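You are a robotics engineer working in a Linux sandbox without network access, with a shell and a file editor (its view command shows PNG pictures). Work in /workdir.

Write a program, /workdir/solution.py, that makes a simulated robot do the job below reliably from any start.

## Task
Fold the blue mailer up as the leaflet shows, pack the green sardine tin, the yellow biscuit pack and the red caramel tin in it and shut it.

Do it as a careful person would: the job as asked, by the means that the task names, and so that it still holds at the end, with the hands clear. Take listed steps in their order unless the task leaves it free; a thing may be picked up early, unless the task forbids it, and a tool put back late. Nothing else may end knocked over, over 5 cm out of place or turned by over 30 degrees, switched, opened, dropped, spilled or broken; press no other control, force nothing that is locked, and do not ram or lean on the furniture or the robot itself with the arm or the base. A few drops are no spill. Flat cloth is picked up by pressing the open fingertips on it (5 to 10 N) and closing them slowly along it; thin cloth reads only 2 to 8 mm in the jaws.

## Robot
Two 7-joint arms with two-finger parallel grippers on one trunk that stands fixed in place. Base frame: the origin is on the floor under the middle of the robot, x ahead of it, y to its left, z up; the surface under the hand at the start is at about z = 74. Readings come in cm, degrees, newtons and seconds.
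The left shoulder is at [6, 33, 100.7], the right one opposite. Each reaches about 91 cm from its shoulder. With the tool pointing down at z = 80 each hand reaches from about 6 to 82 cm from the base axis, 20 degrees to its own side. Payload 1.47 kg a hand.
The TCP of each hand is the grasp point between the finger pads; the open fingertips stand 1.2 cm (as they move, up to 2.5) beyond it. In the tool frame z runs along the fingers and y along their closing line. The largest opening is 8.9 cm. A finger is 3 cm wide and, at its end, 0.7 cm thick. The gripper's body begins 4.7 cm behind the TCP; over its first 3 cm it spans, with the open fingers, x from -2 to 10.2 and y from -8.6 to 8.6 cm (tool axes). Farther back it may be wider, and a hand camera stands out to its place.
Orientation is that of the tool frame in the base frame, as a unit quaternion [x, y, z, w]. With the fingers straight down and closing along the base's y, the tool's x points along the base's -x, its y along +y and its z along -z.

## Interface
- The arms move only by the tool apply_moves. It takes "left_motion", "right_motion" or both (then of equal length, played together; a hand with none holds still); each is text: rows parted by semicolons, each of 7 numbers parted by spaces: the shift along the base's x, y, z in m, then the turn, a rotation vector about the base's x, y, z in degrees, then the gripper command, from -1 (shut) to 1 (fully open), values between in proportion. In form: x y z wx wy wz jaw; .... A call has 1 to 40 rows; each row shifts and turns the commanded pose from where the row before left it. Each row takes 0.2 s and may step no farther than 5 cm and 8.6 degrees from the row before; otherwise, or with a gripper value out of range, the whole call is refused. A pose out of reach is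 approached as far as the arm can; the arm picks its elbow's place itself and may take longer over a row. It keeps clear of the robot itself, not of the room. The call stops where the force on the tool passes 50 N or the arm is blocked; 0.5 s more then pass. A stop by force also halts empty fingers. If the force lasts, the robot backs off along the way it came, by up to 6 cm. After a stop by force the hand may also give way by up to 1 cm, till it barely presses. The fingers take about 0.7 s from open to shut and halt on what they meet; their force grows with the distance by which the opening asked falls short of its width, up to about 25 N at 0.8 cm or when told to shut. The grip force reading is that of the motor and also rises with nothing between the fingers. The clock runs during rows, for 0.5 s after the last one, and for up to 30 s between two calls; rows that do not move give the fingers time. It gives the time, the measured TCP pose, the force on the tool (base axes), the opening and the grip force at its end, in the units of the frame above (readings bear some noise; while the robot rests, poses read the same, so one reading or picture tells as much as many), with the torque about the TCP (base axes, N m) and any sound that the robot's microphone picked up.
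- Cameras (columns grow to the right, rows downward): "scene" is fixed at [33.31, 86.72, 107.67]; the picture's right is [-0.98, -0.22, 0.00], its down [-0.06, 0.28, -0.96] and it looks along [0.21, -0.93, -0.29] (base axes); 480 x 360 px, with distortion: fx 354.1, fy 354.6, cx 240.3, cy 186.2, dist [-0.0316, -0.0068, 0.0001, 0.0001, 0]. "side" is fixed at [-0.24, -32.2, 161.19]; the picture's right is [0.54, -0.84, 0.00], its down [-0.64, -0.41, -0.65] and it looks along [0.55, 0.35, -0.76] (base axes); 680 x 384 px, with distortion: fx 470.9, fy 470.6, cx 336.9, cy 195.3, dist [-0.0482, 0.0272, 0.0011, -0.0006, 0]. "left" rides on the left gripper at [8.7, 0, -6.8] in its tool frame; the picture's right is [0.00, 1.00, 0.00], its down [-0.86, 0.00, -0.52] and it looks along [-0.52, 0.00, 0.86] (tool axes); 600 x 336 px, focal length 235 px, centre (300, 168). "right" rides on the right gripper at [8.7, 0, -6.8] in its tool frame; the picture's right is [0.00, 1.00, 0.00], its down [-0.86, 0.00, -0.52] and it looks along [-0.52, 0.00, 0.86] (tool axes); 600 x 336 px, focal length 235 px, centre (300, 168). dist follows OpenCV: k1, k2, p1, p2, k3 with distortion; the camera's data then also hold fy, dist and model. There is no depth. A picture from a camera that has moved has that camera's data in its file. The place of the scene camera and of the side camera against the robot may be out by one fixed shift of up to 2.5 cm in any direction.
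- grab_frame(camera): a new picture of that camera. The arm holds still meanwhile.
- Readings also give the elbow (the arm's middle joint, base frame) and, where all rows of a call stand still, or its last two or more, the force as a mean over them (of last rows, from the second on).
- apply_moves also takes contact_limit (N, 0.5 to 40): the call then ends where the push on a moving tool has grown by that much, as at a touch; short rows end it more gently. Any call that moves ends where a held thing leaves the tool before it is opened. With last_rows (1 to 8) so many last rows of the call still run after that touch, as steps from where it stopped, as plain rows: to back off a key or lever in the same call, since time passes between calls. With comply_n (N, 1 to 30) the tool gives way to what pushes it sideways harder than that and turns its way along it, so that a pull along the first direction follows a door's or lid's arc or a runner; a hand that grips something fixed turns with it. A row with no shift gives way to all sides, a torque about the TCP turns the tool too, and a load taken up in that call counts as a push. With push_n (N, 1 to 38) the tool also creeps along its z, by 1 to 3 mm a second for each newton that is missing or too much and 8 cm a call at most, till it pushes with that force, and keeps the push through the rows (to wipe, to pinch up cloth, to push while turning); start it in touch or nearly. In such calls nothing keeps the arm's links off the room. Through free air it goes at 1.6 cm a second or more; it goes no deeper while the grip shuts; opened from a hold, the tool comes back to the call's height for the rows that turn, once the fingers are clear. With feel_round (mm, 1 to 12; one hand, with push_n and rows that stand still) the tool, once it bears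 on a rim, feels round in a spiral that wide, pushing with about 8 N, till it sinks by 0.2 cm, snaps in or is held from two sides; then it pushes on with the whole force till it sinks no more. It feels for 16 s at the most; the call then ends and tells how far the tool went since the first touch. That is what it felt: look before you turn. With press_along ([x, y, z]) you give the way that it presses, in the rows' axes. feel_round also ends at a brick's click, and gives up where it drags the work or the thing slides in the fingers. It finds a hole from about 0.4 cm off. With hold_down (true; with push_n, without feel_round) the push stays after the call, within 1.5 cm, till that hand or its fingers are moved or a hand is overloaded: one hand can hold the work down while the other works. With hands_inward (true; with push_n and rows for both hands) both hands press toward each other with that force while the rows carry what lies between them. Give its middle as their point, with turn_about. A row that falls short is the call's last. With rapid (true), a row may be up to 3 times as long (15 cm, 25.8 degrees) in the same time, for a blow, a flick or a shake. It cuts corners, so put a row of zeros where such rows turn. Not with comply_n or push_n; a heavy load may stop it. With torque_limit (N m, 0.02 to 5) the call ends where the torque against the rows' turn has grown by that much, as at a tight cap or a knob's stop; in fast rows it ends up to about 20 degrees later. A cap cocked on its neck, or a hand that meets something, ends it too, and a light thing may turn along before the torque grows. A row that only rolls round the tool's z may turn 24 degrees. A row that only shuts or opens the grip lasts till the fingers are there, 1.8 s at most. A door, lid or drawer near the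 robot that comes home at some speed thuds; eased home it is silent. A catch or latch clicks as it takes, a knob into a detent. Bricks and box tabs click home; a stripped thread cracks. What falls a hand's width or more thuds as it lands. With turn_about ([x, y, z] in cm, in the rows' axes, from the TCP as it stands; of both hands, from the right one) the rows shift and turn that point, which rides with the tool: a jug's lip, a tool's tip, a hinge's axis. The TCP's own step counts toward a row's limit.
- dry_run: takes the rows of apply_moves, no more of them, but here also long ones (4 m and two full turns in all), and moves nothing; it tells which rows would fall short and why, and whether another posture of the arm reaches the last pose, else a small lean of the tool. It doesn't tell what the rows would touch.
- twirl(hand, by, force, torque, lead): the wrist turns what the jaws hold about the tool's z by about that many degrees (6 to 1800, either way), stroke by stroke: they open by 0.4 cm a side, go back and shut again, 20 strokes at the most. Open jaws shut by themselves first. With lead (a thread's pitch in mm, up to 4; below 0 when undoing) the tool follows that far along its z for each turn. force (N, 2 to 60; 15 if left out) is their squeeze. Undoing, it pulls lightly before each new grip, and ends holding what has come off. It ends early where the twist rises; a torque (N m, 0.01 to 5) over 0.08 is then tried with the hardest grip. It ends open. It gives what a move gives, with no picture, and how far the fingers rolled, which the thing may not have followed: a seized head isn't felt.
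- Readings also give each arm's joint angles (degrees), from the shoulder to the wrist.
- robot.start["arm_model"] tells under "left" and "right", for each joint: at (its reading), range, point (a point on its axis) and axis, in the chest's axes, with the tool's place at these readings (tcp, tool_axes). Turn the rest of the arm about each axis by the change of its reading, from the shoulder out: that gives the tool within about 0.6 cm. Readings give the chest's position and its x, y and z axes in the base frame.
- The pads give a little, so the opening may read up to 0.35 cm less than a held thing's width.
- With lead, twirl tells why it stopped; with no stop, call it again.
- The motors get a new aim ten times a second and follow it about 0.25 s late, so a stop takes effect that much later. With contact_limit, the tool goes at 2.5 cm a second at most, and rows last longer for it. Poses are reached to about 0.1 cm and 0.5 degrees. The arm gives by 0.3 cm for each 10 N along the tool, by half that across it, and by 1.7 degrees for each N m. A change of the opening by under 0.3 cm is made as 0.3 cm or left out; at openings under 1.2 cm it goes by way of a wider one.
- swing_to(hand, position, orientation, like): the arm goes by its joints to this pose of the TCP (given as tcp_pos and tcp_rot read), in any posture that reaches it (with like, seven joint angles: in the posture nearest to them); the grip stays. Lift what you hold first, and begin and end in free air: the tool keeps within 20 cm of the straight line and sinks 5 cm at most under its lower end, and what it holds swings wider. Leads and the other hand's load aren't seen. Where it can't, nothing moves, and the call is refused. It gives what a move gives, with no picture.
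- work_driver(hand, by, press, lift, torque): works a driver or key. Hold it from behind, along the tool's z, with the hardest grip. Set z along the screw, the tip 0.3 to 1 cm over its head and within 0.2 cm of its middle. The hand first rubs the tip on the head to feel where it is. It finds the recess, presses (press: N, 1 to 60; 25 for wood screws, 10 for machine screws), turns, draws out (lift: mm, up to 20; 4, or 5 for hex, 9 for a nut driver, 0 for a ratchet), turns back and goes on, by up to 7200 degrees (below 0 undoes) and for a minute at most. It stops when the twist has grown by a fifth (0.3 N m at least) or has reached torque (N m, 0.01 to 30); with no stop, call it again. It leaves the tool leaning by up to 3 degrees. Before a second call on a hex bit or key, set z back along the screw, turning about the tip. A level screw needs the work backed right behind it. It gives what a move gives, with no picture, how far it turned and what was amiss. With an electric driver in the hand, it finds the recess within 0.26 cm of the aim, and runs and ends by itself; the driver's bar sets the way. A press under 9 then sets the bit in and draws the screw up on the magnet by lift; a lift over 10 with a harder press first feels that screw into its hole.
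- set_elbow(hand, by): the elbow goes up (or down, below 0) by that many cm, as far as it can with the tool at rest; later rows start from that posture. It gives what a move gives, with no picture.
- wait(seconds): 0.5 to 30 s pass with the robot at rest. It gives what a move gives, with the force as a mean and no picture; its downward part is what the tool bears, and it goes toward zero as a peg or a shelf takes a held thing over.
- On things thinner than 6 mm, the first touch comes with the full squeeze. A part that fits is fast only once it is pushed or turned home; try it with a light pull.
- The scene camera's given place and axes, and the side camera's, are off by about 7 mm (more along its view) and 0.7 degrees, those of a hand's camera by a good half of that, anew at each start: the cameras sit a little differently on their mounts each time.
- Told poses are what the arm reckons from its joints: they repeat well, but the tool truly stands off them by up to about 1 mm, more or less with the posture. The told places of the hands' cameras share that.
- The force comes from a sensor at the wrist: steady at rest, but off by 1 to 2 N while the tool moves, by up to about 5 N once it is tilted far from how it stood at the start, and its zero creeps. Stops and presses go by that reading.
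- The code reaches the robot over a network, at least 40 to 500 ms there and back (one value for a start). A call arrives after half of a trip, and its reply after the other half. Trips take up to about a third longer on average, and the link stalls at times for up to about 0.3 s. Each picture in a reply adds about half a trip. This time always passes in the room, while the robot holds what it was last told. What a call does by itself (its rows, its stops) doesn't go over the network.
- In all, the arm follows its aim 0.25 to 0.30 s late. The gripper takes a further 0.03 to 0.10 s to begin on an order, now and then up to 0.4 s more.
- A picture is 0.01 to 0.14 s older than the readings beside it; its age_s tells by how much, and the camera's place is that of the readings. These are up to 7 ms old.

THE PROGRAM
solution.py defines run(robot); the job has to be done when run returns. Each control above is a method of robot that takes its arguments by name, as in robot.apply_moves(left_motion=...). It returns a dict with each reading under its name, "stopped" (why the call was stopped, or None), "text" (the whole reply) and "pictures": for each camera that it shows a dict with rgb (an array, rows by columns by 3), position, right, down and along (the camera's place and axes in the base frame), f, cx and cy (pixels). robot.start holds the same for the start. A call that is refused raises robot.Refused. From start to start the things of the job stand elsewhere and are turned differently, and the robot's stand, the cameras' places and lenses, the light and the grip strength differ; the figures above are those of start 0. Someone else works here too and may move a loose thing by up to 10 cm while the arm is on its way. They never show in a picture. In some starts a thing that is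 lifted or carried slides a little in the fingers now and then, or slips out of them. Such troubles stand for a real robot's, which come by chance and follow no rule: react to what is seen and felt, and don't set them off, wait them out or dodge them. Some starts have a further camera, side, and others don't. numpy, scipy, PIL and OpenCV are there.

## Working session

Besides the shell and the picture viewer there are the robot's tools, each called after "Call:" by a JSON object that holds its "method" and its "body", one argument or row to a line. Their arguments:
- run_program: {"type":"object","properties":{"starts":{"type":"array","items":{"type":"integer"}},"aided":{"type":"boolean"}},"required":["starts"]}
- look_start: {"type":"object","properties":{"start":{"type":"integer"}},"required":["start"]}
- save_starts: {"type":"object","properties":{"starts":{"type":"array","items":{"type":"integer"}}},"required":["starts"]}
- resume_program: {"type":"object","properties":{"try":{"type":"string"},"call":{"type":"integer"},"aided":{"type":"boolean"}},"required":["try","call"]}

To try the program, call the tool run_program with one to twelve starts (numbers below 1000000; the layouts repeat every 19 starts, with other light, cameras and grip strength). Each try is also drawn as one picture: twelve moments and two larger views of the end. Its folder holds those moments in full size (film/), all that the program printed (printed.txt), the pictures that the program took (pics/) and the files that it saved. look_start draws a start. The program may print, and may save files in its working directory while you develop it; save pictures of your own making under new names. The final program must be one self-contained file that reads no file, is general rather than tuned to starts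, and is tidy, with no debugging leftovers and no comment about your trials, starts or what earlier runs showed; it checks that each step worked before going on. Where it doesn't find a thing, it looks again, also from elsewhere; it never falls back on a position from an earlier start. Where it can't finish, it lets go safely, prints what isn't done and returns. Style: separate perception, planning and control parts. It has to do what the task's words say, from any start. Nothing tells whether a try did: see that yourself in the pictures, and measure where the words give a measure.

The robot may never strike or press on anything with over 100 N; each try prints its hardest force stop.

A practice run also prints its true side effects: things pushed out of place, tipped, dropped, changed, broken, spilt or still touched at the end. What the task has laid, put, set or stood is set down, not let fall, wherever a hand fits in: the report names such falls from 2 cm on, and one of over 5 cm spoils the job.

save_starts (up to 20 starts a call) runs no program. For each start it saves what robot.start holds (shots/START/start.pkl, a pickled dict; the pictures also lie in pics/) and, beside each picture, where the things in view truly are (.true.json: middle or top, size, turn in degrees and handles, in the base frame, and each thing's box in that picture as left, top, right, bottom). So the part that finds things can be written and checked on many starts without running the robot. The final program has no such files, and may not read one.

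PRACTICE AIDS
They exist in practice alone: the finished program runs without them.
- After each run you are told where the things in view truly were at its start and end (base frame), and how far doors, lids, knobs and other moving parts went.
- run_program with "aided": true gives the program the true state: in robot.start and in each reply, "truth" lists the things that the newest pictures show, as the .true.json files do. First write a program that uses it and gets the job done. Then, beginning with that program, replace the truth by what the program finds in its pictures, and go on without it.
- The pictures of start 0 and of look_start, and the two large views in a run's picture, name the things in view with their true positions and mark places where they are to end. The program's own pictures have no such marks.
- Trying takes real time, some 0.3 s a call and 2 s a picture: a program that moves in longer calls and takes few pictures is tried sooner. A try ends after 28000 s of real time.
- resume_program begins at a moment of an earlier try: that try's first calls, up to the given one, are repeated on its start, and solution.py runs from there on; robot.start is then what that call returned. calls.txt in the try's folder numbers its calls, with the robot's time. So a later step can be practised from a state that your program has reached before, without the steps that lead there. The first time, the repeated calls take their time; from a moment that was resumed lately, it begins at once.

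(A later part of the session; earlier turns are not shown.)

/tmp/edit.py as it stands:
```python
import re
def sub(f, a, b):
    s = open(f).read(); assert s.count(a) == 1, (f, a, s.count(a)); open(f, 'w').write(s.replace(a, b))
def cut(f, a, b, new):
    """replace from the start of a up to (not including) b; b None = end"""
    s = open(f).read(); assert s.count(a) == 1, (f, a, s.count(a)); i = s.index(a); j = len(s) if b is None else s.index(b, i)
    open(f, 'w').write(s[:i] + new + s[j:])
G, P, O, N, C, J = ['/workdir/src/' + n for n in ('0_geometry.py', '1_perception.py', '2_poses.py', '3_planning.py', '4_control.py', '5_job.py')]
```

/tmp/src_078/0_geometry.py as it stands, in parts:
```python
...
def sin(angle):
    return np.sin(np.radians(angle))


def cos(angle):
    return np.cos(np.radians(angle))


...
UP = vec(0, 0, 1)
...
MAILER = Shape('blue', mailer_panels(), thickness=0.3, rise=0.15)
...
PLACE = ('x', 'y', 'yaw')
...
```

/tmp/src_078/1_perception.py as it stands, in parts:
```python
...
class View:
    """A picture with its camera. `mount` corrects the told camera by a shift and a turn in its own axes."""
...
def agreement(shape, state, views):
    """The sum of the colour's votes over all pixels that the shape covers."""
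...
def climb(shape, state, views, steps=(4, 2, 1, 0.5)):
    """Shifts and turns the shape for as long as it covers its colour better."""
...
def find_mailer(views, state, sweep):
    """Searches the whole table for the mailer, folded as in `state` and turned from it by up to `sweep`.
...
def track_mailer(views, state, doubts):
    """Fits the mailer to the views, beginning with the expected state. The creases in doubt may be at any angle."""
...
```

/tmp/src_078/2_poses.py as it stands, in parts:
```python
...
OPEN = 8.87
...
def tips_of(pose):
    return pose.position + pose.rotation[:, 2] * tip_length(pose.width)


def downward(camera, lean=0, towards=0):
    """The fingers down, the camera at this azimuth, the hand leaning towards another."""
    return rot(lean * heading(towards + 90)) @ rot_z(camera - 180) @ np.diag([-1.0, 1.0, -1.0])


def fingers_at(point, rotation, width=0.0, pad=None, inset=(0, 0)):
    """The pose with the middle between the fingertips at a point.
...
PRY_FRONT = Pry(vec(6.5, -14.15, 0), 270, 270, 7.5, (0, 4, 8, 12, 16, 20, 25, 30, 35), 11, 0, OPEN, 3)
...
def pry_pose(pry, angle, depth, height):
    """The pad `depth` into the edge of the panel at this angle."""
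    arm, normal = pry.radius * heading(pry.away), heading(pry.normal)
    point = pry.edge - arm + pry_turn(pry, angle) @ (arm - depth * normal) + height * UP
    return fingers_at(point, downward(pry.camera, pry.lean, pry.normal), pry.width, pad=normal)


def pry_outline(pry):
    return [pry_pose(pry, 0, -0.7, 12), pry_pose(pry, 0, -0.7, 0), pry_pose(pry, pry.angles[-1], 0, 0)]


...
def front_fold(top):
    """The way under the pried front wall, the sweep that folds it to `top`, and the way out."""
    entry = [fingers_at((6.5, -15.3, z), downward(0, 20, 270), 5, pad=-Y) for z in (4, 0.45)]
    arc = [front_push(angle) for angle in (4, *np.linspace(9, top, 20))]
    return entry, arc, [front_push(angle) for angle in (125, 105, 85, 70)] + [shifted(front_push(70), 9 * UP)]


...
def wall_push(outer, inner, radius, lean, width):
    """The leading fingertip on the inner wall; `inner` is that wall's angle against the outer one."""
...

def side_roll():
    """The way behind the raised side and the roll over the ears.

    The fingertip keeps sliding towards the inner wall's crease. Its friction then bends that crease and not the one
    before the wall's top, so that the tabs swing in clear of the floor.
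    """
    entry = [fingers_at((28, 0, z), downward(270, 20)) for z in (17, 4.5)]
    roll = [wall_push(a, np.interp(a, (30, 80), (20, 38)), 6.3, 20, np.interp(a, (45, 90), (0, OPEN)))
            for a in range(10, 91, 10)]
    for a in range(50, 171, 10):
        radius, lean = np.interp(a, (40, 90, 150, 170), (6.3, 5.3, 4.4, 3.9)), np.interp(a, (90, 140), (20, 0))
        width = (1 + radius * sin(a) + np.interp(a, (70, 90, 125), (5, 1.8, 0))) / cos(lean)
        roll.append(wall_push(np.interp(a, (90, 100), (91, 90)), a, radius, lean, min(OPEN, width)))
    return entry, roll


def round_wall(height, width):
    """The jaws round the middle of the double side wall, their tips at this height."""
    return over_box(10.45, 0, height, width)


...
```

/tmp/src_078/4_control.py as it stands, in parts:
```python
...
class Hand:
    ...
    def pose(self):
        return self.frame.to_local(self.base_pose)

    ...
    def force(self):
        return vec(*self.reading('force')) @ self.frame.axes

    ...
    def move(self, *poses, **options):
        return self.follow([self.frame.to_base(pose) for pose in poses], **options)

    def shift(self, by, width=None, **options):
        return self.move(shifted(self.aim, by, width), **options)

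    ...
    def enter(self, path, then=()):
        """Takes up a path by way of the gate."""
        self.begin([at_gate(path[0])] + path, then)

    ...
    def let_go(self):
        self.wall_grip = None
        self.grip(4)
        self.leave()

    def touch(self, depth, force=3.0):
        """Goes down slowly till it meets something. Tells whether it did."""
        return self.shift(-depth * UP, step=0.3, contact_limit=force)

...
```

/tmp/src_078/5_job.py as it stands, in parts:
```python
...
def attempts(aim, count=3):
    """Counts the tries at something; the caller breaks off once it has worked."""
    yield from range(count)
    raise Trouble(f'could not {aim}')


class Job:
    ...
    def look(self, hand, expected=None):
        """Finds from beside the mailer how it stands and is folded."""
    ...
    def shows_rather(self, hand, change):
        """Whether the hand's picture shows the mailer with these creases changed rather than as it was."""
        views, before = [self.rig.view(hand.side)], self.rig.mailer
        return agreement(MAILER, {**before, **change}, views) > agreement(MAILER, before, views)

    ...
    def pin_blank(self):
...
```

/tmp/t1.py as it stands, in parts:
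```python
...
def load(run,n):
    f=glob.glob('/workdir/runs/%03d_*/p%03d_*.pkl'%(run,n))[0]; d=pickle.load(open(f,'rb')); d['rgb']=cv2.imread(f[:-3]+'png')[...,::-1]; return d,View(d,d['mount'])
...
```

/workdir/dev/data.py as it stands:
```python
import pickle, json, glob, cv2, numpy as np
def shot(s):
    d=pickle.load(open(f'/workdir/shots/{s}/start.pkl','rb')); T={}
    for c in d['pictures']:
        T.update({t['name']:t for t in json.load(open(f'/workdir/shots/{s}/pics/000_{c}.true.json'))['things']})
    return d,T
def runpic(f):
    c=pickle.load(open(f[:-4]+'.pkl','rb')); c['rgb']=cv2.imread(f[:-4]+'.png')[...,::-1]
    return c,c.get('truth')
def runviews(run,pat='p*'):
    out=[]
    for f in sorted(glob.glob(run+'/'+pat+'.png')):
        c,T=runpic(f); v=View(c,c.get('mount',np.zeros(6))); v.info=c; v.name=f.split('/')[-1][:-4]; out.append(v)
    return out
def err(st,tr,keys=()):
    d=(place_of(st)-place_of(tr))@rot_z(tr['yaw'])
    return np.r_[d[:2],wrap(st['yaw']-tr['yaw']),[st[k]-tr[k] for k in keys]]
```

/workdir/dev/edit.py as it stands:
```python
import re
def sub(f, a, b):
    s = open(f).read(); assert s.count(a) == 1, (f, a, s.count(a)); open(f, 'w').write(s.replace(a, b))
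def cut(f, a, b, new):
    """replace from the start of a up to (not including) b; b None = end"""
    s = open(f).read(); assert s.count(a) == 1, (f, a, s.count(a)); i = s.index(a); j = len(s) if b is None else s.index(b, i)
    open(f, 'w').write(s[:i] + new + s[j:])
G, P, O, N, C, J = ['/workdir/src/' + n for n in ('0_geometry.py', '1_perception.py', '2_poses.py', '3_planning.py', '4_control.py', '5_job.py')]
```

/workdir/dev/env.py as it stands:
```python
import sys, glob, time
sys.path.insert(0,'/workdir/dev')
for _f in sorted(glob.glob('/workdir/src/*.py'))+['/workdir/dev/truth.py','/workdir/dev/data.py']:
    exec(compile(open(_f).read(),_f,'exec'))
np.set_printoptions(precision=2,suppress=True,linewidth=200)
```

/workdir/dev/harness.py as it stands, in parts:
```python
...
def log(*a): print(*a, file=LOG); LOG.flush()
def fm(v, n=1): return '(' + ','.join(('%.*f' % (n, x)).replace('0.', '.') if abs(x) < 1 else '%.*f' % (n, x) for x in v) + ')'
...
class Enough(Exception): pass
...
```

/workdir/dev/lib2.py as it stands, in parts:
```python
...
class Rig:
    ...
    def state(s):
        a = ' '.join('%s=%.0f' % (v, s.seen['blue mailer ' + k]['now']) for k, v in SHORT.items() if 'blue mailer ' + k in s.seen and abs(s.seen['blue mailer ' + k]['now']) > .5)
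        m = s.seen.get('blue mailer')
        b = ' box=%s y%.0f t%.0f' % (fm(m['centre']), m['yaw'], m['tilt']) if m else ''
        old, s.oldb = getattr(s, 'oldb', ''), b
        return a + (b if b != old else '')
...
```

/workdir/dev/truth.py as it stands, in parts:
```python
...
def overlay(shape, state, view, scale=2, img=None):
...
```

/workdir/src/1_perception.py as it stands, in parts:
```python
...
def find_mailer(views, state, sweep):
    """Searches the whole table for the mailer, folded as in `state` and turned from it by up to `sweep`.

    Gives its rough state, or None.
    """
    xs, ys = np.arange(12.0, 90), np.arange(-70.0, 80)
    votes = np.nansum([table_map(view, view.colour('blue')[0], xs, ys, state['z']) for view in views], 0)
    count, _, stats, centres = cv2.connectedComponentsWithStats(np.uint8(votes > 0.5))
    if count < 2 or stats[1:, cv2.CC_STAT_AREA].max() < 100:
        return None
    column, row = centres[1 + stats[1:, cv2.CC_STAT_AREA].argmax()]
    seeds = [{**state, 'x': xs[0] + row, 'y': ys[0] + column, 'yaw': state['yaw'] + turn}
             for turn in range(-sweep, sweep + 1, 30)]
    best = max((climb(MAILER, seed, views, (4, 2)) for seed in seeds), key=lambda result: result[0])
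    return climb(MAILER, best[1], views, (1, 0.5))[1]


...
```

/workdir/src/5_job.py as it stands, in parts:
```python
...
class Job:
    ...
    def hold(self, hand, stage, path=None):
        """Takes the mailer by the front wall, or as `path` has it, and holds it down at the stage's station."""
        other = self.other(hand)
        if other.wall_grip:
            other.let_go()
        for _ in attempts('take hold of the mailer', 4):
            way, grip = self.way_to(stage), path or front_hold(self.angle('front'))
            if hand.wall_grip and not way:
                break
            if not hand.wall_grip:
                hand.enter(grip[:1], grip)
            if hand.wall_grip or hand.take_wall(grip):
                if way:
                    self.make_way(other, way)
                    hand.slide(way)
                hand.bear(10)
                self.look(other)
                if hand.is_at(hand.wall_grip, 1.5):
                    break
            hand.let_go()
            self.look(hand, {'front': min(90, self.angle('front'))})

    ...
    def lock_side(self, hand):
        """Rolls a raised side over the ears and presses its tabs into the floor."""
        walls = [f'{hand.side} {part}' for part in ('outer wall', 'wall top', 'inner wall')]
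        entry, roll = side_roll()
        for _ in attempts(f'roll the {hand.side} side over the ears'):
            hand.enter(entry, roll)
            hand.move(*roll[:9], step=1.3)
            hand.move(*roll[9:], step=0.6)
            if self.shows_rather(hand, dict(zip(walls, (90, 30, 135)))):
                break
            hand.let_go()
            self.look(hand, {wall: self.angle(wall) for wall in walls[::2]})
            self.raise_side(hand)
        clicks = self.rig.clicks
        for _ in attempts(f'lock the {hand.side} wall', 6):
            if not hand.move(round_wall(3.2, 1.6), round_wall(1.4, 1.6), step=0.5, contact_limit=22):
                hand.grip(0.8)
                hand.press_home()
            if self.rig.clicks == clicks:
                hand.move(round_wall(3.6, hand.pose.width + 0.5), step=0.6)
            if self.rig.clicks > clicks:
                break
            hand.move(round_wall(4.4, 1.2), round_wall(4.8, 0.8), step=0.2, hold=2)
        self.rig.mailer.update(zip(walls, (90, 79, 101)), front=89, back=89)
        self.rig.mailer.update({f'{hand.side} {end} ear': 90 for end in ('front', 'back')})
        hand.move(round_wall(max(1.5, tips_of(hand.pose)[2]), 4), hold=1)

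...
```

```bash
cd /workdir; sed -n 1,250p src/3_planning.py
```

```text
# ======================================================================================================================
# Planning: the arms' reach, and where the mailer should stand
# ======================================================================================================================

def between(start, end, part):
    """The pose part of the way along the straight move from one pose to another."""
    turn = rot(part * rot_vector(end.rotation @ start.rotation.T))
    return Pose(start.position + part * (end.position - start.position), turn @ start.rotation, end.width)


def steps_between(start, end, length, turn):
    """In how many steps of at most this length and turn the move is made."""
    return int(np.ceil(max(1, np.linalg.norm(end.position - start.position) / length - 1e-6,
                           np.linalg.norm(rot_vector(end.rotation @ start.rotation.T)) / turn - 1e-6)))


def filled_in(poses, length=8, turn=25):
    path = poses[:1]
    for start, end in zip(poses, poses[1:]):
        count = steps_between(start, end, length, turn)
        path += [between(start, end, k / count) for k in range(1, count)] + [end]
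    return path


class ArmModel:
    """The kinematics of one arm, from the joint axes that the robot tells. Joint angles are in radians."""

    def __init__(self, start, side):
        model, chest = start['arm_model'][side], vec(*start['chest position'])
        self.zero, self.limits = np.radians(model['at']), np.radians(model['range'])
        self.points, self.tcp = vec(*model['point']) + chest, vec(*model['tcp']) + chest
        self.axes = np.array([unit(axis) for axis in model['axis']])
        self.tool = Rotation.from_matrix(vec(*model['tool_axes']).T).as_matrix()
        self.crosses = np.array([np.cross(np.eye(3), axis) for axis in self.axes])
        self.shoulder = self.points[0]

    def forward(self, joints):
        """The TCP's position and rotation, and each joint's point and axis."""
        by = (joints - self.zero)[:, None, None]
        turns = np.eye(3) + np.sin(by) * self.crosses + (1 - np.cos(by)) * self.crosses @ self.crosses
        R, shift, points, axes = np.eye(3), np.zeros(3), np.empty((7, 3)), np.empty((7, 3))
        for i in range(7):
            points[i], axes[i] = R @ self.points[i] + shift, R @ self.axes[i]
            R = R @ turns[i]
            shift = points[i] - R @ self.points[i]
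        return R @ self.tcp + shift, R @ self.tool, points, axes

    def solve(self, joints, pose, swivel):
        """Joint angles near the given ones that reach the pose with the elbow so swivelled, and the miss left."""
        for _ in range(12):
            position, rotation, points, axes = self.forward(joints)
            miss = np.r_[pose.position - position, 20 * np.radians(rot_vector(pose.rotation @ rotation.T))]
            if np.linalg.norm(miss) < 0.1:
                break
            J = np.c_[np.c_[np.cross(axes, position - points), 20 * axes], 2 * np.eye(7)[2]]
            joints = joints + np.linalg.solve(J @ J.T + 2 * np.eye(7), J @ np.r_[miss, 2 * (swivel - joints[2])])
        return joints, np.linalg.norm(miss)

    def margin(self, joints, poses):
        """The least room, in degrees, that the joints keep to their ends.

        A stretched arm, a whirling wrist and a wrist near the other shoulder count as a lack of room, too.
        """
        least, swivel = 180.0, joints[2]
        for pose in filled_in(poses):
            before = joints
            joints, miss = self.solve(joints, pose, swivel)
            room = np.degrees(np.minimum(joints - self.limits[:, 0], self.limits[:, 1] - joints)).min()
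            stretch, whirl = np.degrees(joints[3]) - 30, 60 - np.degrees(abs(joints - before)[4])
            apart = np.linalg.norm(self.forward(joints)[2][5] - self.shoulder * (1, -1, 1)) - 21.5
            least = min(least, room, stretch / 1.5, whirl, 3 * apart, 180 if miss < 0.3 else -miss)
            if least < -15:
                break
        return least

    def first_joints(self, pose, swivel):
        """The joint angles for a pose, found by way of the plain posture with the fingers down."""
        bearing = azimuth_of(pose.position - 25 * pose.rotation[:, 2] - self.shoulder)
        joints = np.radians([bearing * self.axes[0, 2] - 0.7 * swivel, 10, swivel, 100, 0, 70, 0])
        position, rotation = self.forward(joints)[:2]
        axis = np.cross(rotation[:, 2], pose.rotation[:, 2]) + 1e-9
        tilt = unit(axis) * np.degrees(np.arctan2(np.linalg.norm(axis), rotation[:, 2] @ pose.rotation[:, 2]))
        for part in (0.33, 0.67, 1):
            on_the_way = Pose(position + part * (pose.position - position), rot(part * tilt) @ rotation, 0)
            joints = self.solve(joints, on_the_way, np.radians(swivel))[0]
        _, rotation, _, axes = self.forward(joints)
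        joints[6] = np.radians(wrap(np.degrees(joints[6]) + rot_vector(pose.rotation @ rotation.T) @ axes[6]))
        return self.solve(joints, pose, np.radians(swivel))[0]

    def posture(self, poses):
        """The joint angles to begin a path in, the elbow as upright as the path allows, and their margin."""
        best = None
        for swivel in (0, 25, -25, 45, 65):
            joints = self.first_joints(poses[0], swivel * self.axes[0, 2])
            margin = self.margin(joints, poses) - abs(swivel) / 12
            if best is None or margin > best[1]:
                best = joints, margin
            if margin > 18:
                break
        return best


def parking(side, mailer):
    """The base pose in which an idle hand waits, well to its side of the mailer and looking at it."""
    y = np.clip(mailer['y'] - SIDES[side] * 42, -45, 62)
    return fingers_at((38, y, mailer['z'] + 26), downward(-90 * SIDES[side]), OPEN)


def table_lookouts(side, height):
    """Base poses from which a hand overlooks its half of the table."""
    return [fingers_at((x, SIDES[side] * y, height + 27), downward(SIDES[side] * camera), OPEN)
            for x, y, camera in ((37, -26, 165), (48, -36, 100), (48, -18, 0), (35, -8, 200), (45, -45, 150))]


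def survey_poses(model, mailer):
    """Base poses that show the flat blank from three sides and heights, which reveals how the camera is mounted."""
    way = (place_of(mailer) + 5 * heading(mailer['yaw'] + 90) - model.shoulder) * (1, 1, 0)
    spot = (model.shoulder + unit(way) * np.clip(np.linalg.norm(way), 40, 57)) * (1, 1, 0) + mailer['z'] * UP
    poses = []
    for turn, height in ((-90, 25), (-150, 14), (90, 21)):
        camera = azimuth_of(way) + turn
        x, y, z = spot + (0.6 * height - 3.3) * heading(camera) + height * UP
        poses.append(fingers_at((max(x, 32), y, z), downward(camera), OPEN))
    return poses


def sketch(*parts):
    """A few poses that stand for a whole path."""
    return [pose for part in parts for pose in part[:-1:4] + part[-1:]]


def gated(*parts):
    return [at_gate(parts[0][0])] + sketch(*parts)


def from_above(pose):
    return [shifted(pose, 12 * UP), pose]


# A stage is a part of the job for which the mailer stays in one place: the x, y and yaw that suit the arms best, the
# paths that the hands take there, and how far the mailer has to stay from the goods.
Stage = namedtuple('Stage', 'station paths aloof', defaults=[0])
HOLD, WALL_HOLD = gated(front_hold()), gated(wall_hold())
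EARS, RAISE = gated(*ear_fold(-1, 152), *ear_fold(1, 152)), gated(pry_outline(PRY_SIDE), *side_raise())
ROLL, WING = gated(*side_roll()), gated(*wing_fold(180))
SHOVEL = gated([lid_shovel(0, 22)], [lid_shovel(angle) for angle in range(0, 147, 7)], [lid_shovel(80, 24)])
FLAT_STAGE = Stage((43, 28, -79), [
    ('left', SHOVEL), ('right', sketch(pry_outline(PRY_FRONT), *front_fold(143))),
    ('left', from_above(floor_press('front'))), ('left', gated(pry_outline(PRY_BACK))), ('left', HOLD),
    ('right', gated([floor_press('back')])), ('right', gated([floor_press('side')]))])
RIGHT_STAGE = Stage((43, 31, -104), [('left', HOLD), ('right', RAISE), ('right', EARS)])
LEFT_STAGE = Stage((44, 30, -99), [('right', HOLD), ('left', RAISE), ('left', EARS)])
LOCK_STAGE = Stage((44, 30, -101), [('right', HOLD), ('right', ROLL), ('left', ROLL), ('right', WALL_HOLD),
                                    ('left', gated([ear_press(72, 6), ear_press(90)]))])
PACK_STAGE = Stage((47, 19, -95), [('right', gated([over_box(0, -2, 12), over_box(-5, 0, 1)])), ('right', HOLD)], 13)
LID_STAGE = Stage((47, 19, -95), [('right', gated(*tuck_fold(116))), ('left', WING), ('right', WING), ('left', HOLD),
                                  ('right', HOLD), ('left', gated(*lid_shut())), ('right', gated([lid_lookout()])),
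                                  ('right', gated(wall_press()))])


def way_between(start, end):
    """The mailer's states, a short step apart, on the straight way to another place."""
    by = vec(end['x'] - start['x'], end['y'] - start['y'], wrap(end['yaw'] - start['yaw']))
    parts = np.linspace(0, 1, 2 + int(max(np.linalg.norm(by[:2]) / 1.5, abs(by[2]) / 4)))
    return [{**start, **{key: start[key] + part * change for key, change in zip(PLACE, by)}} for part in parts]


def in_loops(poses, turn):
    """Adds small loops to the path of fingers that drag the blank, since it follows a turn only while it slides.

    It lags a little even then, so the fingers turn somewhat farther.
    """
    poses = filled_in(poses, 0.6, 0.9)
    loops = np.ceil(len(poses) / 12)
    return [Pose(at + 1.5 * (heading(135) - heading(135 + 360 * loops * part)), rot_z(0.15 * turn * part) @ R, width)
            for (at, R, width), part in zip(poses, np.linspace(0, 1, len(poses)))]


class Site:
    """The free part of the table: from its front edge to the strip where the leaflet stands, round the loose goods."""

    def __init__(self, models, mailer, goods, edge):
        self.models, rim = models, MAILER.rim(mailer)
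        self.near = rim[MAILER.owners == 0, 0].min() if edge is None else edge
        self.far = max(rim[:, 0].max() + 0.5, 0 if edge is None else edge + 53)
        row = vec(*(place_of(state)[:2] for state in goods.values()))
        along = np.linalg.svd(row - row.mean(0))[2][0]
        self.board = Block(*row.mean(0), azimuth_of(along), 30, 15, 0, mailer['z'] + BOARD_HEIGHT)
        self.goods = goods

    def levels(self, state):
        """The heights at which a loose good in this place may stand: that of the board, of the table or of either."""
        beyond = self.board.distance(place_of(state))
        return [self.board.top] * bool(beyond < 1.5) + [self.board.top - BOARD_HEIGHT] * bool(beyond > -1.5)

    def footprints(self, but=None):
        return [footprint(good, state) for good, state in self.goods.items() if good is not but]

    def is_free(self, points, room):
        blocks = self.footprints() + [self.board]
        return points[:, 0].max() <= self.far - 0.8 * room and not any(
            ((block.distance(points) < room) & (points[:, 2] < block.top + 0.7)).any() for block in blocks)

    def way(self, mailer, station):
        """A free way for the mailer: turning as it goes, else after it; None if there is neither."""
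        shifted_only = {**station, 'yaw': mailer['yaw']}
        ways = way_between(mailer, station), way_between(mailer, shifted_only) + way_between(shifted_only, station)[1:]
        return next((way for way in ways if all(self.is_free(MAILER.rim(state), 0) for state in way[2:])), None)

    def allows(self, stage, mailer, station):
        """Whether the mailer can be slid to this station, and the hands have room for the stage's work there."""
        rim = MAILER.rim(station)
        if rim[MAILER.owners == 0, 0].min() < self.near - 0.5 or not self.is_free(rim, 0 if station is mailer else 1):
            return False
        if any(np.hypot(*(rim - place_of(state)).T[:2]).min() < stage.aloof for state in self.goods.values()):
            return False
        hands = [hand_corners(Frame(station, side).to_base(pose)) for side, path in stage.paths for pose in path]
        return self.is_free(np.concatenate(hands), 1) and self.way(mailer, station) is not None

    def margin(self, stage, station, floor):
        """The least margin of the stage's paths; it gives up once that is under `floor`."""
        least = np.inf
        for side, path in stage.paths:
            least = min(least, self.models[side].posture([Frame(station, side).to_base(pose) for pose in path])[1])
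            if least < floor:
                break
        return least

    def station(self, stage, mailer, lenience=0):
        """Where the mailer should stand for a stage: where it is, if that is near enough; None if nowhere will do."""
        offsets = sorted(product(range(-12, 13, 2), range(-12, 22, 3), range(-24, 25, 6)),
                         key=lambda by: np.linalg.norm(vec(*by) * (1, 0.8, 0.5)))
        stations = ({**mailer, **dict(zip(PLACE, vec(*by) + stage.station))} for by in offsets)
        best, best_margin = None, -3
        for station in islice((station for station in stations if self.allows(stage, mailer, station)), 60):
            margin = self.margin(stage, station, best_margin)
            if margin > best_margin:
                best, best_margin = station, margin
            if margin >= 11:
                break
        near = best is None or len(way_between(mailer, best)) <= 3 + lenience // 2
        enough = max(-3, min(8, best_margin - 4) - 1.5 * lenience)
        if near and self.allows(stage, mailer, mailer) and self.margin(stage, mailer, enough) > enough:
            return mailer
        return best


# ======================================================================================================================
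# Planning: packing. The right hand does it.
# ======================================================================================================================
```

```bash
cd /workdir; cat > /tmp/t.py <<'EOF'
exec(open('/workdir/dev/env.py').read())
import json, pickle
def pic(n):
    d = json.load(open(f'/workdir/runs/078_start107/pics/{n}.json')); d['rgb'] = cv2.imread(f'/workdir/runs/078_start107/pics/{n}.png')[..., ::-1].copy(); return View(d)
views = [pic(n) for n in ('315_left', '316_right', '317_scene')]
st = pickle.load(open('/workdir/dev/state_078_start107.pkl', 'rb'))
print({k: round(float(v)) for k, v in st.items()})
f = find_mailer(views, st, 60); print([round(f[k], 1) for k in PLACE], agreement(MAILER, f, views), agreement(MAILER, st, views))
c = climb(MAILER, st, views); print([round(c[1][k], 1) for k in PLACE], c[0])
for s in (st, f):
    fit = track_mailer(views[:2], s, []); print(fit.share, fit.support, [round(fit.state[k], 1) for k in PLACE])
ims = [cv2.resize(overlay(MAILER, s, v, 1), (500, 300)) for s in (st, f) for v in views]
cv2.imwrite('/tmp/o.png', np.vstack([np.hstack(ims[:3]), np.hstack(ims[3:])]))
EOF
python3 /tmp/t.py
```

```text
{'front': 88, 'back': 88, 'lid': 0, 'tuck': 2, 'left front ear': 84, 'left back ear': 86, 'left wing': 0, 'left outer wall': 29, 'left wall top': 2, 'left inner wall': 21, 'right front ear': 90, 'right back ear': 90, 'right wing': 1, 'right outer wall': 88, 'right wall top': 80, 'right inner wall': 101, 'z': 74, 'yaw': -99, 'x': 44, 'y': 30}
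[np.float64(70.8), np.float64(-42.0), -103.6] 1187.1594481079956 7211.514170705486
[44.8, 30.1, -97.3] 7393.390225505134
0.5259259259259259 142 [44.0, 29.7, -98.1]
0.0 0 [70.8, -42.0, -103.6]
```

View /tmp/o.png

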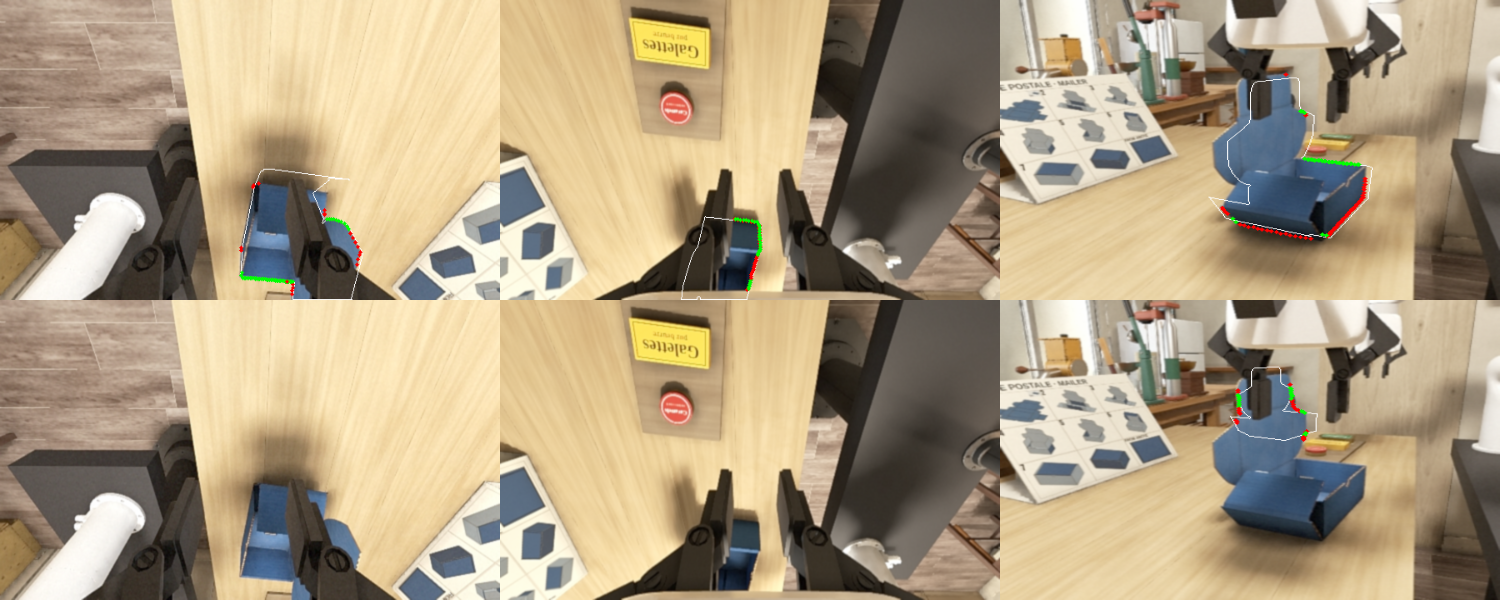

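```bash
cd /workdir; python3 - <<'EOF'
exec(open('/workdir/dev/edit.py').read())
cut(O, 'def side_roll():', 'def round_wall(', '''def side_roll():
    """The way behind the raised side, and the three legs of its roll: up, over the ears and down behind them.

    On the way down the fingertip keeps sliding towards the inner wall's crease. Its friction then bends that crease and
    not the one before the wall's top, so that the tabs swing in clear of the floor.
    """
    entry = [fingers_at((28, 0, z), downward(270, 20)) for z in (17, 4.5)]
    up = [wall_push(a, np.interp(a, (30, 80), (20, 38)), np.interp(a, (20, 50), (6.3, 5.3)), 20,
                    np.interp(a, (20, 55), (0, OPEN))) for a in range(10, 91, 10)]
    roll = []
    for a in range(50, 171, 10):
        radius, lean = np.interp(a, (50, 90, 150, 170), (5.4, 5.2, 4.4, 3.9)), np.interp(a, (90, 140), (20, 0))
        width = (1 + radius * sin(a) + np.interp(a, (70, 90, 125), (5, 1.8, 0))) / cos(lean)
        roll.append(wall_push(np.interp(a, (90, 100), (91, 90)), a, radius, lean, min(OPEN, width)))
    return entry, up, roll[:5], roll[5:]


''')
cut(J, "        entry, roll = side_roll()\n", "            hand.let_go()\n            self.look(hand, {wall:", '''        entry, up, over, down = side_roll()
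        for _ in attempts(f'roll the {hand.side} side over the ears', 4):
            hand.enter(entry, up + over + down)
            hand.move(*up, step=1.3)
            if not hand.move(*over, step=0.6, contact_limit=9):
                hand.move(*down, step=0.6)
                if self.shows_rather(hand, dict(zip(walls, (90, 30, 135)))):
                    break
''')
cut(P, "    seeds = [{**state, 'x': xs[0] + row", "    best = max((climb", '''    places = [dict(x=xs[0] + row, y=ys[0] + column)] + [state] * ('x' in state)
    seeds = [{**state, **place, 'yaw': state['yaw'] + turn} for place in places for turn in range(-sweep, sweep + 1, 30)]
''')
EOF
awk 'length>120' src/*; grep -n "pry_up\|fold_front" runs/077_start46/log.txt | head -3; ./V 077_start46 30 110 120 | grep -E "pry|fit" | head -70
```

```text
    seeds = [{**state, **place, 'yaw': state['yaw'] + turn} for place in places for turn in range(-sweep, sweep + 1, 30)]
17:==== fold_front_wall at #19 t=44 real=54
48:#48 pry_up:1703 r:(26.1,-10.1,22.0) f(-0,-0,-0) q[40,0,5,116,-2,61,123] l:f(-0,5,29) |  
49:#49 pry_up:1703 r:(6.5,-10.4,12.3) f(-0,0,0) l:f(-1,6,28) |  
 fit#31 0.87 n242 err(-.18,-.04) 0.3 (0.1s)
 fit#40 0.88 n247 err(-.18,.01) 0.0 (0.1s)
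 fit#47 0.75 n212 err(-.09,.14) -0.2 (0.0s)
#48 pry_up r:(26.1,-10.1,22.0) f(0,0,0) q[40,0,5,116,-2,61,123] l:f(0,5,29)
#49 pry_up r:(6.5,-10.4,12.3) f(0,0,0) l:f(-1,6,28)
#50 pry_up r:(6.5,-10.4,1.0) f(0,0,0) l:f(-1,5,29)
#51 pry_up r:(6.5,-10.4,.1) f(0,0,0) l:f(-1,5,29) | !! r5 TOUCH
#52 pry_up r:(6.4,-9.7,.2) f(4,-14,7) l:f(0,6,28)
#53 pry_up r:(6.4,-9.7,.3) f(2,-13,-1) l:f(0,6,28)
#54 pry_up r:(6.4,-9.7,.9) f(1,-10,-1) l:f(0,6,28) | F=6 
#55 pry_up r:(6.4,-9.6,1.4) f(1,-11,-1) l:f(0,6,28) | F=9 
#56 pry_up r:(6.4,-9.5,1.7) f(3,-13,-1) l:f(0,6,28) | F=12 
#57 pry_up r:(6.4,-9.4,2.4) f(1,-11,-1) l:f(0,5,29) | F=17 
#58 pry_up r:(6.4,-9.2,2.8) f(3,-13,0) l:f(0,6,28) | F=21 
#59 pry_up r:(6.4,-8.9,3.5) f(2,-12,1) l:f(0,6,29) | F=26 
#60 pry_up r:(6.3,-8.6,4.1) f(4,-12,3) l:f(0,6,28) | F=32 
#61 pry_up r:(6.4,-9.8,5.2) f(0,0,0) l:f(0,5,29) | F=10 
 fit#62 0.83 n59 err(-.13,.12) -0.1 F 7/10 (0.1s)
#63 pry_up r:(6.5,-10.5,1.0) f(0,0,0) l:f(0,5,29)
#64 pry_up r:(6.5,-10.4,.1) f(0,0,0) l:f(0,5,29) | !! r5 TOUCH
#65 pry_up r:(6.4,-10.0,.0) f(10,-23,10) l:f(0,6,28)
#66 pry_up r:(6.4,-10.0,.0) f(6,-21,0) l:f(0,6,28)
#67 pry_up r:(6.4,-9.3,1.2) f(-1,-5,0) l:f(-1,6,28) | F=15 
#68 pry_up r:(6.3,-9.2,1.5) f(1,-10,1) l:f(-1,6,28) | F=18 
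#69 pry_up r:(6.4,-9.1,1.9) f(1,-10,2) l:f(-1,6,27) | F=21 
#70 pry_up r:(6.3,-8.9,2.3) f(2,-14,3) l:f(-1,6,27) | F=24 
#71 pry_up r:(6.4,-8.6,2.9) f(1,-8,1) l:f(-1,6,27) | F=30 
#72 pry_up r:(6.4,-8.3,3.4) f(3,-13,4) l:f(-1,6,27) | F=34 
#73 pry_up r:(6.4,-8.0,3.9) f(1,-9,2) l:f(-1,6,27) | F=39 
#74 pry_up r:(6.5,-9.8,5.2) f(0,0,0) l:f(-1,5,28) | F=14 
 fit#75 0.79 n57 err(-.22,.07) -0.2 F 10/14 (0.1s)
 fit#83 0.73 n186 err(-.05,.13) -0.1 F 72/82 (0.1s)
 fit#92 0.54 n134 err(-.19,-.04) 0.0 F 73/82 (0.2s)
#93 pry_up l:(26.0,-10.0,20.8) f(0,0,0) q[-36,-33,-3,146,-2,71,-95] r:f(-1,1,20)
#94 pry_up l:(10.7,22.3,12.2) f(0,-1,0) r:f(0,-1,21)
#95 pry_up l:(10.8,22.3,1.0) f(0,0,0) r:f(1,0,20)
#96 pry_up l:(10.7,22.4,.2) f(-1,-1,1) r:f(0,-1,20) | !! r5 TOUCH
#97 pry_up l:(10.6,21.3,.3) f(2,5,0) r:f(2,-2,23)
#98 pry_up l:(10.7,21.2,1.3) f(2,5,-1) r:f(1,-1,20) | B=2 L=2 
#99 pry_up l:(10.7,21.1,2.7) f(2,5,-1) r:f(1,-2,20) | B=5 L=4 
#100 pry_up l:(10.7,20.8,4.3) f(2,6,0) r:f(1,-2,20) | B=8 L=7 lw=2 
#101 pry_up l:(10.6,20.2,6.2) f(2,5,0) r:f(1,-2,21) | B=12 L=10 
#102 pry_up l:(10.6,19.4,8.3) f(3,4,0) r:f(1,-2,20) | B=17 L=13 
#103 pry_up l:(10.6,18.0,10.7) f(3,4,1) r:f(1,-2,21) | B=24 
#104 pry_up l:(10.6,16.3,13.0) f(3,5,2) r:f(1,-2,20) | B=33 
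#105 pry_up l:(11.1,17.8,13.7) f(0,-1,0) r:f(0,-2,20) | B=7 L=-2 
 fit#106 0.88 n110 err(-.15,.02) 0.1 B 6/7 (0.1s)
```

```bash
cd /workdir; ./V 079_start103 20 125 120 | grep -E "pry|fit" | head -64
```

```text
 fit#21 0.89 n248 err(-.05,-.09) -0.2 (0.0s)
 fit#31 0.88 n241 err(-.04,.04) 0.2 (0.0s)
 fit#40 0.88 n245 err(-.03,.05) 0.2 (0.0s)
 fit#47 0.77 n216 err(-.11,.06) 0.0 (0.1s)
#48 pry_up r:(26.1,-10.1,22.0) f(0,0,0) q[48,0,-3,116,-2,61,124] l:f(-1,5,28)
#49 pry_up r:(6.6,-10.4,12.3) f(0,0,0) l:f(-1,5,28)
#50 pry_up r:(6.5,-10.4,1.0) f(0,0,0) l:f(-1,5,28)
#51 pry_up r:(6.5,-10.4,.1) f(0,-1,1) l:f(-1,5,28) | !! r5 TOUCH
#52 pry_up r:(6.4,-10.0,.0) f(7,-21,9) l:f(0,5,28)
#53 pry_up r:(6.4,-10.0,.0) f(3,-18,-1) l:f(-1,5,29)
#54 pry_up r:(6.5,-9.1,1.3) f(0,0,0) l:f(-1,5,27)
#55 pry_up r:(6.6,-11.2,1.4) f(0,1,0) l:f(-1,5,28)
 fit#56 0.61 n27 err(-.09,.02) -0.1 F 1/-0 (0.1s)
#57 pry_up r:(6.6,-10.5,.9) f(0,0,0) l:f(-1,5,28)
#58 pry_up r:(6.5,-10.6,.1) f(0,0,0) l:f(-1,5,28) | !! r5 TOUCH
#59 pry_up r:(6.3,-8.8,.5) f(0,-4,7) l:f(-1,5,27)
#60 pry_up r:(6.6,-8.6,.8) f(0,0,0) l:f(-1,5,28)
#61 pry_up r:(6.5,-8.6,1.4) f(0,0,0) l:f(-1,5,28)
#62 pry_up r:(6.6,-8.5,1.8) f(0,0,0) l:f(-1,5,28)
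#63 pry_up r:(6.6,-8.3,2.2) f(0,0,0) l:f(-1,5,28)
#64 pry_up r:(6.5,-8.2,2.7) f(0,0,0) l:f(-1,5,27)
#65 pry_up r:(6.6,-8.0,3.2) f(0,0,0) l:f(-1,5,28)
#66 pry_up r:(6.6,-7.7,3.7) f(0,0,0) l:f(-1,5,27)
#67 pry_up r:(6.6,-7.4,4.2) f(0,0,0) l:f(-1,5,27)
#68 pry_up r:(6.7,-9.6,5.2) f(0,0,0) l:f(-1,5,28)
 fit#69 0.81 n63 err(-.14,.03) -0.1 F 0/-0 (0.1s)
#70 pry_up r:(6.6,-10.3,1.1) f(0,0,0) l:f(0,5,28)
#71 pry_up r:(6.6,-10.3,.1) f(0,-1,1) l:f(-1,5,27) | !! r5 TOUCH
#72 pry_up r:(6.5,-8.6,.4) f(1,-1,5) l:f(0,3,31)
#73 pry_up r:(6.6,-8.7,.7) f(0,0,0) l:f(-1,5,27)
#74 pry_up r:(6.5,-8.7,1.2) f(0,0,0) l:f(-1,5,27)
#75 pry_up r:(6.5,-8.6,1.7) f(0,0,0) l:f(-1,5,27)
#76 pry_up r:(6.5,-8.5,2.1) f(0,0,0) l:f(-1,5,28)
#77 pry_up r:(6.5,-8.3,2.6) f(0,0,0) l:f(-1,5,27)
#78 pry_up r:(6.5,-8.1,3.1) f(0,0,0) l:f(-1,5,28)
#79 pry_up r:(6.5,-7.8,3.6) f(0,0,0) l:f(-1,5,27)
#80 pry_up r:(6.5,-7.6,4.0) f(0,0,0) l:f(-1,5,27)
#81 pry_up r:(6.5,-9.7,5.1) f(0,0,0) l:f(-1,5,28)
 fit#82 0.79 n62 err(-.15,.00) -0.1 F 0/-0 (0.1s)
#83 pry_up r:(6.5,-10.4,.9) f(0,0,0) l:f(-1,5,28)
#84 pry_up r:(6.5,-10.4,.1) f(0,0,1) l:f(-1,5,28) | !! r5 TOUCH
#85 pry_up r:(6.5,-10.0,.0) f(8,-21,10) l:f(-1,6,26)
#86 pry_up r:(6.5,-10.0,.1) f(3,-17,-1) l:f(-1,6,27)
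#87 pry_up r:(6.6,-8.9,1.2) f(0,0,0) l:f(-1,5,27)
#88 pry_up r:(6.5,-11.1,1.5) f(0,0,0) l:f(-1,4,28)
 fit#89 0.62 n28 err(-.08,.02) -0.2 F -1/-0 (0.1s)
#90 pry_up r:(6.5,-10.4,1.0) f(0,0,0) l:f(-1,4,28)
#91 pry_up r:(6.5,-10.4,.1) f(0,0,0) l:f(-1,5,28) | !! r5 TOUCH
#92 pry_up r:(6.4,-9.6,.2) f(4,-12,6) l:f(0,5,27)
#93 pry_up r:(6.4,-9.6,.4) f(1,-11,0) l:f(-1,5,27)
#94 pry_up r:(6.4,-9.5,.9) f(1,-11,-1) l:f(-1,5,27) | F=6 
#95 pry_up r:(6.4,-9.5,1.3) f(1,-12,-1) l:f(-1,5,27) | F=9 
#96 pry_up r:(6.4,-9.4,1.8) f(1,-12,-1) l:f(-1,6,27) | F=12 
#97 pry_up r:(6.4,-9.3,2.2) f(1,-11,-1) l:f(-1,6,27) | F=16 
#98 pry_up r:(6.4,-9.1,2.7) f(3,-13,1) l:f(-1,6,27) | F=20 
#99 pry_up r:(6.4,-8.8,3.4) f(1,-12,1) l:f(-1,6,27) | F=25 
#100 pry_up r:(6.4,-8.5,4.0) f(4,-13,3) l:f(-1,6,26) | F=30 
#101 pry_up r:(6.6,-9.6,5.0) f(0,0,0) l:f(-1,6,27) | F=9 
 fit#102 0.83 n59 err(-.19,-.06) -0.0 F 6/9 (0.1s)
 fit#113 0.75 n415 err(-.14,.02) 0.0 (0.1s)
 fit#115 0.79 n221 err(-.05,-.03) -0.0 F 9/9 B -0/0 lo 1/-0 li 0/0 (0.3s)
 fit#117 0.88 n246 err(-.07,.06) -0.1 F 9/9 rfe -6/0 ro -0/0 ri 0/0 (0.3s)
 fit#119 0.80 n226 err(-.03,.02) 0.1 (0.0s)
```

```bash
cd /workdir; python3 - <<'EOF'
exec(open('/workdir/dev/edit.py').read())
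sub(P, "    seeds = [{**state, **place, 'yaw': state['yaw'] + turn} for place in places for turn in range(-sweep, sweep + 1, 30)]\n", """    seeds = [{**state, **place, 'yaw': state['yaw'] + turn}
             for place, turn in product(places, range(-sweep, sweep + 1, 30))]
""")
EOF
cat > dev/extra.py <<'EOF'
def fold_front_wall(self):
    self.pin_blank(); hand = self.right; pry = PRY_FRONT
    entry, arc, out = front_fold(143)
    hand.enter(pry_outline(pry)[:1], pry_outline(pry) + entry + arc)
    for rep in range(5):
        for off in (0, 0.05, 0.1, 0.15, 0.2):
            hover = pry_pose(pry, 0, -0.7, 0.8)
            hand.move(hover, step=1.5); zero = hand.force
            hand.touch(1.3); table = 0.8 + (hand.pose.position - hover.position)[2]; fz = hand.force[2] - zero[2]
            hand.move(pry_pose(pry, 0, 1.0, table + off), step=0.3)
            t = tips_of(hand.pose); f = hand.force - zero
            kind = 'STUCK' if t[1] < -9.85 else 'over' if t[1] > -9.2 else 'good'
            log('E', off, kind, 'table %.2f fz %.1f' % (table, fz), fm(t, 2), fm(f, 0))
            if kind == 'over': hand.shift(0.8 * UP)
            hand.move(pry_pose(pry, 0, -0.7, 0.8 if kind == 'over' else 0.3), step=0.5)
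    raise Enough()
Job.fold_front_wall = fold_front_wall
EOF
./B none 079_start103 fold_front_wall
```

```text
runs/079_start103
==== fold_front_wall at #19 t=41 real=50
==== fold_front_wall_again at #117 t=213 real=388
```

Call:
{"method": "resume_program", "body": {
  "try": "079_start103",
  "call": 19,
  "aided": true
}}

```text
start 103: the program ran to its end; ended at 282 s after 138 calls; force stops 0; side effects: gift mailer is still touched; picture: runs/086_start103/film.png
truly, at the start (base frame, cm): blue mailer middle [48.8, 22.8, 74.1], turned -125.0 degrees; green sardine tin middle [59.4, -20.6, 76.0], turned 138.0 degrees; blue mailer inside top [49.1, 22.6, 74.3], turned -125.0 degrees; yellow biscuit pack middle [53.0, -27.6, 76.0], turned 138.0 degrees; red caramel tin middle [46.8, -34.5, 76.0], turned 138.0 degrees; blue mailer front wall middle [40.3, 28.8, 74.1], turned to 0.0 degrees (shut 90.0, open 0.0); blue mailer right outer wall middle [40.4, 10.8, 74.1], turned to -0.0 degrees (shut 90.0, open 0.0); blue mailer right front ear middle [32.6, 17.6, 74.1], turned to -0.0 degrees (shut 90.0, open 0.0); blue mailer back wall middle [57.3, 16.8, 74.1], turned to -0.0 degrees (shut 90.0, open 0.0); goods board middle [52.7, -28.0, 74.5], turned 138.0 degrees; blue mailer right wall top middle [38.0, 7.5, 74.1], turned to 0.0 degrees (shut 90.0, open 0.0); blue mailer right back ear middle [49.4, 5.8, 74.1], turned to 0.0 degrees (shut 90.0, open 0.0); blue mailer left outer wall middle [57.2, 34.7, 74.1], turned to 0.0 degrees (shut 90.0, open 0.0); blue mailer left front ear middle [48.1, 39.8, 74.1], turned to -0.0 degrees (shut 90.0, open 0.0); blue mailer right inner wall middle [35.7, 4.2, 74.1], turned to 0.0 degrees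 (shut 90.0, open 0.0); blue mailer left back ear middle [65.0, 28.0, 74.1], turned to 0.0 degrees (shut 90.0, open 0.0)
truly, at the end (base frame, cm): blue mailer middle [44.6, 28.5, 74.1], turned -76.0 degrees; green sardine tin middle [59.4, -20.6, 76.0], turned 138.0 degrees; blue mailer inside top [45.0, 28.6, 74.3], turned -76.0 degrees; yellow biscuit pack middle [53.0, -27.6, 76.0], turned 138.0 degrees; red caramel tin middle [46.8, -34.5, 76.0], turned 138.0 degrees; blue mailer front wall middle [34.6, 26.0, 74.1], turned to -0.0 degrees (shut 90.0, open 0.0); blue mailer right front ear middle [37.9, 12.9, 74.2], turned to 0.0 degrees (shut 90.0, open 0.0); blue mailer back wall middle [54.8, 31.0, 74.1], turned to 0.0 degrees (shut 90.0, open 0.0); blue mailer left outer wall middle [41.1, 42.6, 74.2], turned to 0.0 degrees (shut 90.0, open 0.0); blue mailer right outer wall middle [48.2, 14.3, 74.2], turned to 0.0 degrees (shut 90.0, open 0.0); blue mailer left back ear middle [51.3, 44.1, 74.2], turned to 0.1 degrees (shut 90.0, open 0.0); blue mailer right wall top middle [49.2, 10.3, 74.2], turned to -0.0 degrees (shut 90.0, open 0.0); blue mailer right back ear middle [57.9, 17.8, 74.2], turned to 0.0 degrees (shut 90.0, open 0.0); blue mailer left wall top middle [40.1, 46.6, 74.2], turned to 0.3 degrees (shut 90.0, open 0.0); blue mailer left front ear middle [31.4, 39.1, 74.2], turned to 0.0 degrees (shut 90.0, open 0.0); blue mailer lid middle [64.7, 33.5, 74.1], turned to -0.0 degrees (shut 90.0, open 0.0)
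truly, parts that move: blue mailer front wall turns from 90 (shut) to 0 (open) degrees: 0 at the start, 0 to 1.1 on the way, -0 at the end; blue mailer right outer wall turns from 90 (shut) to 0 (open) degrees: -0 at the start, -0 to -0 on the way, 0 at the end; blue mailer right front ear turns from 90 (shut) to 0 (open) degrees: -0 at the start, -0 to -0 on the way, 0 at the end; blue mailer back wall turns from 90 (shut) to 0 (open) degrees: -0 at the start, -0 to -0 on the way, 0 at the end; blue mailer right wall top turns from 90 (shut) to 0 (open) degrees: 0 at the start, 0 to 0 on the way, -0 at the end; blue mailer right back ear turns from 90 (shut) to 0 (open) degrees: 0 at the start, 0 to 0 on the way, 0 at the end; blue mailer left outer wall turns from 90 (shut) to 0 (open) degrees: 0 at the start, 0 to 0 on the way, 0 at the end; blue mailer left front ear turns from 90 (shut) to 0 (open) degrees: -0 at the start, -0 to -0 on the way, 0 at the end
```

```bash
cd /workdir; grep -E "^E|Error|TROUB" runs/086*/log.txt | sort -s -k2,2n | cut -c1-200; ./B none 077_start44 fold_front_wall
```

```text
E 0 STUCK table -0.16 fz 0.1 (6.48,-10.14,.07) (11,-26,11)
E 0 good table -0.13 fz 0.6 (6.39,-9.67,.19) (4,-14,8)
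E 0 STUCK table -0.18 fz 0.8 (6.52,-10.14,.07) (10,-25,11)
E 0 over table -0.17 fz 0.5 (6.40,-8.68,.49) (-0,-2,6)
E 0 STUCK table -0.17 fz 0.5 (6.49,-10.16,.04) (11,-25,12)
E 0.05 STUCK table -0.17 fz 0.7 (6.46,-10.14,.07) (10,-24,10)
E 0.05 good table -0.17 fz 0.6 (6.28,-9.38,.23) (1,-10,5)
E 0.05 over table -0.11 fz 1.0 (6.40,-8.89,.52) (2,-4,7)
E 0.05 over table -0.15 fz 0.8 (6.50,-8.68,.52) (0,-2,6)
E 0.05 good table -0.14 fz 0.4 (6.47,-9.35,.18) (5,-12,7)
E 0.1 STUCK table -0.17 fz 1.1 (6.57,-10.16,.06) (10,-24,9)
E 0.1 over table -0.16 fz 0.7 (6.60,-8.37,.58) (-2,1,5)
E 0.1 STUCK table -0.16 fz 1.1 (6.46,-10.14,.05) (9,-24,9)
E 0.1 STUCK table -0.16 fz 0.6 (6.60,-10.16,.05) (15,-29,13)
E 0.1 over table -0.17 fz 0.8 (6.46,-8.69,.50) (0,-1,5)
E 0.15 good table -0.13 fz 0.3 (6.41,-9.65,.19) (6,-16,7)
E 0.15 over table -0.17 fz 1.4 (6.42,-8.74,.48) (1,-1,6)
E 0.15 good table -0.17 fz 1.3 (6.51,-9.34,.19) (2,-9,5)
E 0.15 good table -0.16 fz 0.5 (6.37,-9.34,.22) (3,-10,6)
E 0.15 STUCK table -0.18 fz 0.9 (6.48,-10.15,.06) (9,-24,9)
E 0.2 good table -0.14 fz 0.8 (6.44,-9.67,.19) (3,-14,4)
E 0.2 STUCK table -0.16 fz 0.1 (6.49,-10.12,.06) (9,-23,7)
E 0.2 over table -0.13 fz 0.5 (6.44,-8.83,.53) (-0,-3,5)
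E 0.2 good table -0.15 fz 0.2 (6.42,-9.38,.20) (3,-10,4)
E 0.2 over table -0.16 fz 0.3 (6.55,-8.67,.44) (2,-0,5)
runs/077_start44
==== fold_front_wall at #19 t=49 real=61
```

```bash
cd /workdir; python3 - <<'EOF'
s = open('dev/extra.py').read()
s = s.replace("for off in (0, 0.05, 0.1, 0.15, 0.2):\n            hover = pry_pose(pry, 0, -0.7, 0.8)", "for gap, off in ((0.15, 0), (0.3, 0), (0.7, 0.27), (0.7, 0.34)):\n            hover = pry_pose(pry, 0, -gap, 0.8)").replace("log('E', off,", "log('E', gap, off,")
open('dev/extra.py', 'w').write(s)
EOF
./B none 079_start103 fold_front_wall
```

```text
runs/079_start103
==== fold_front_wall at #19 t=41 real=50
==== fold_front_wall_again at #117 t=213 real=388
```

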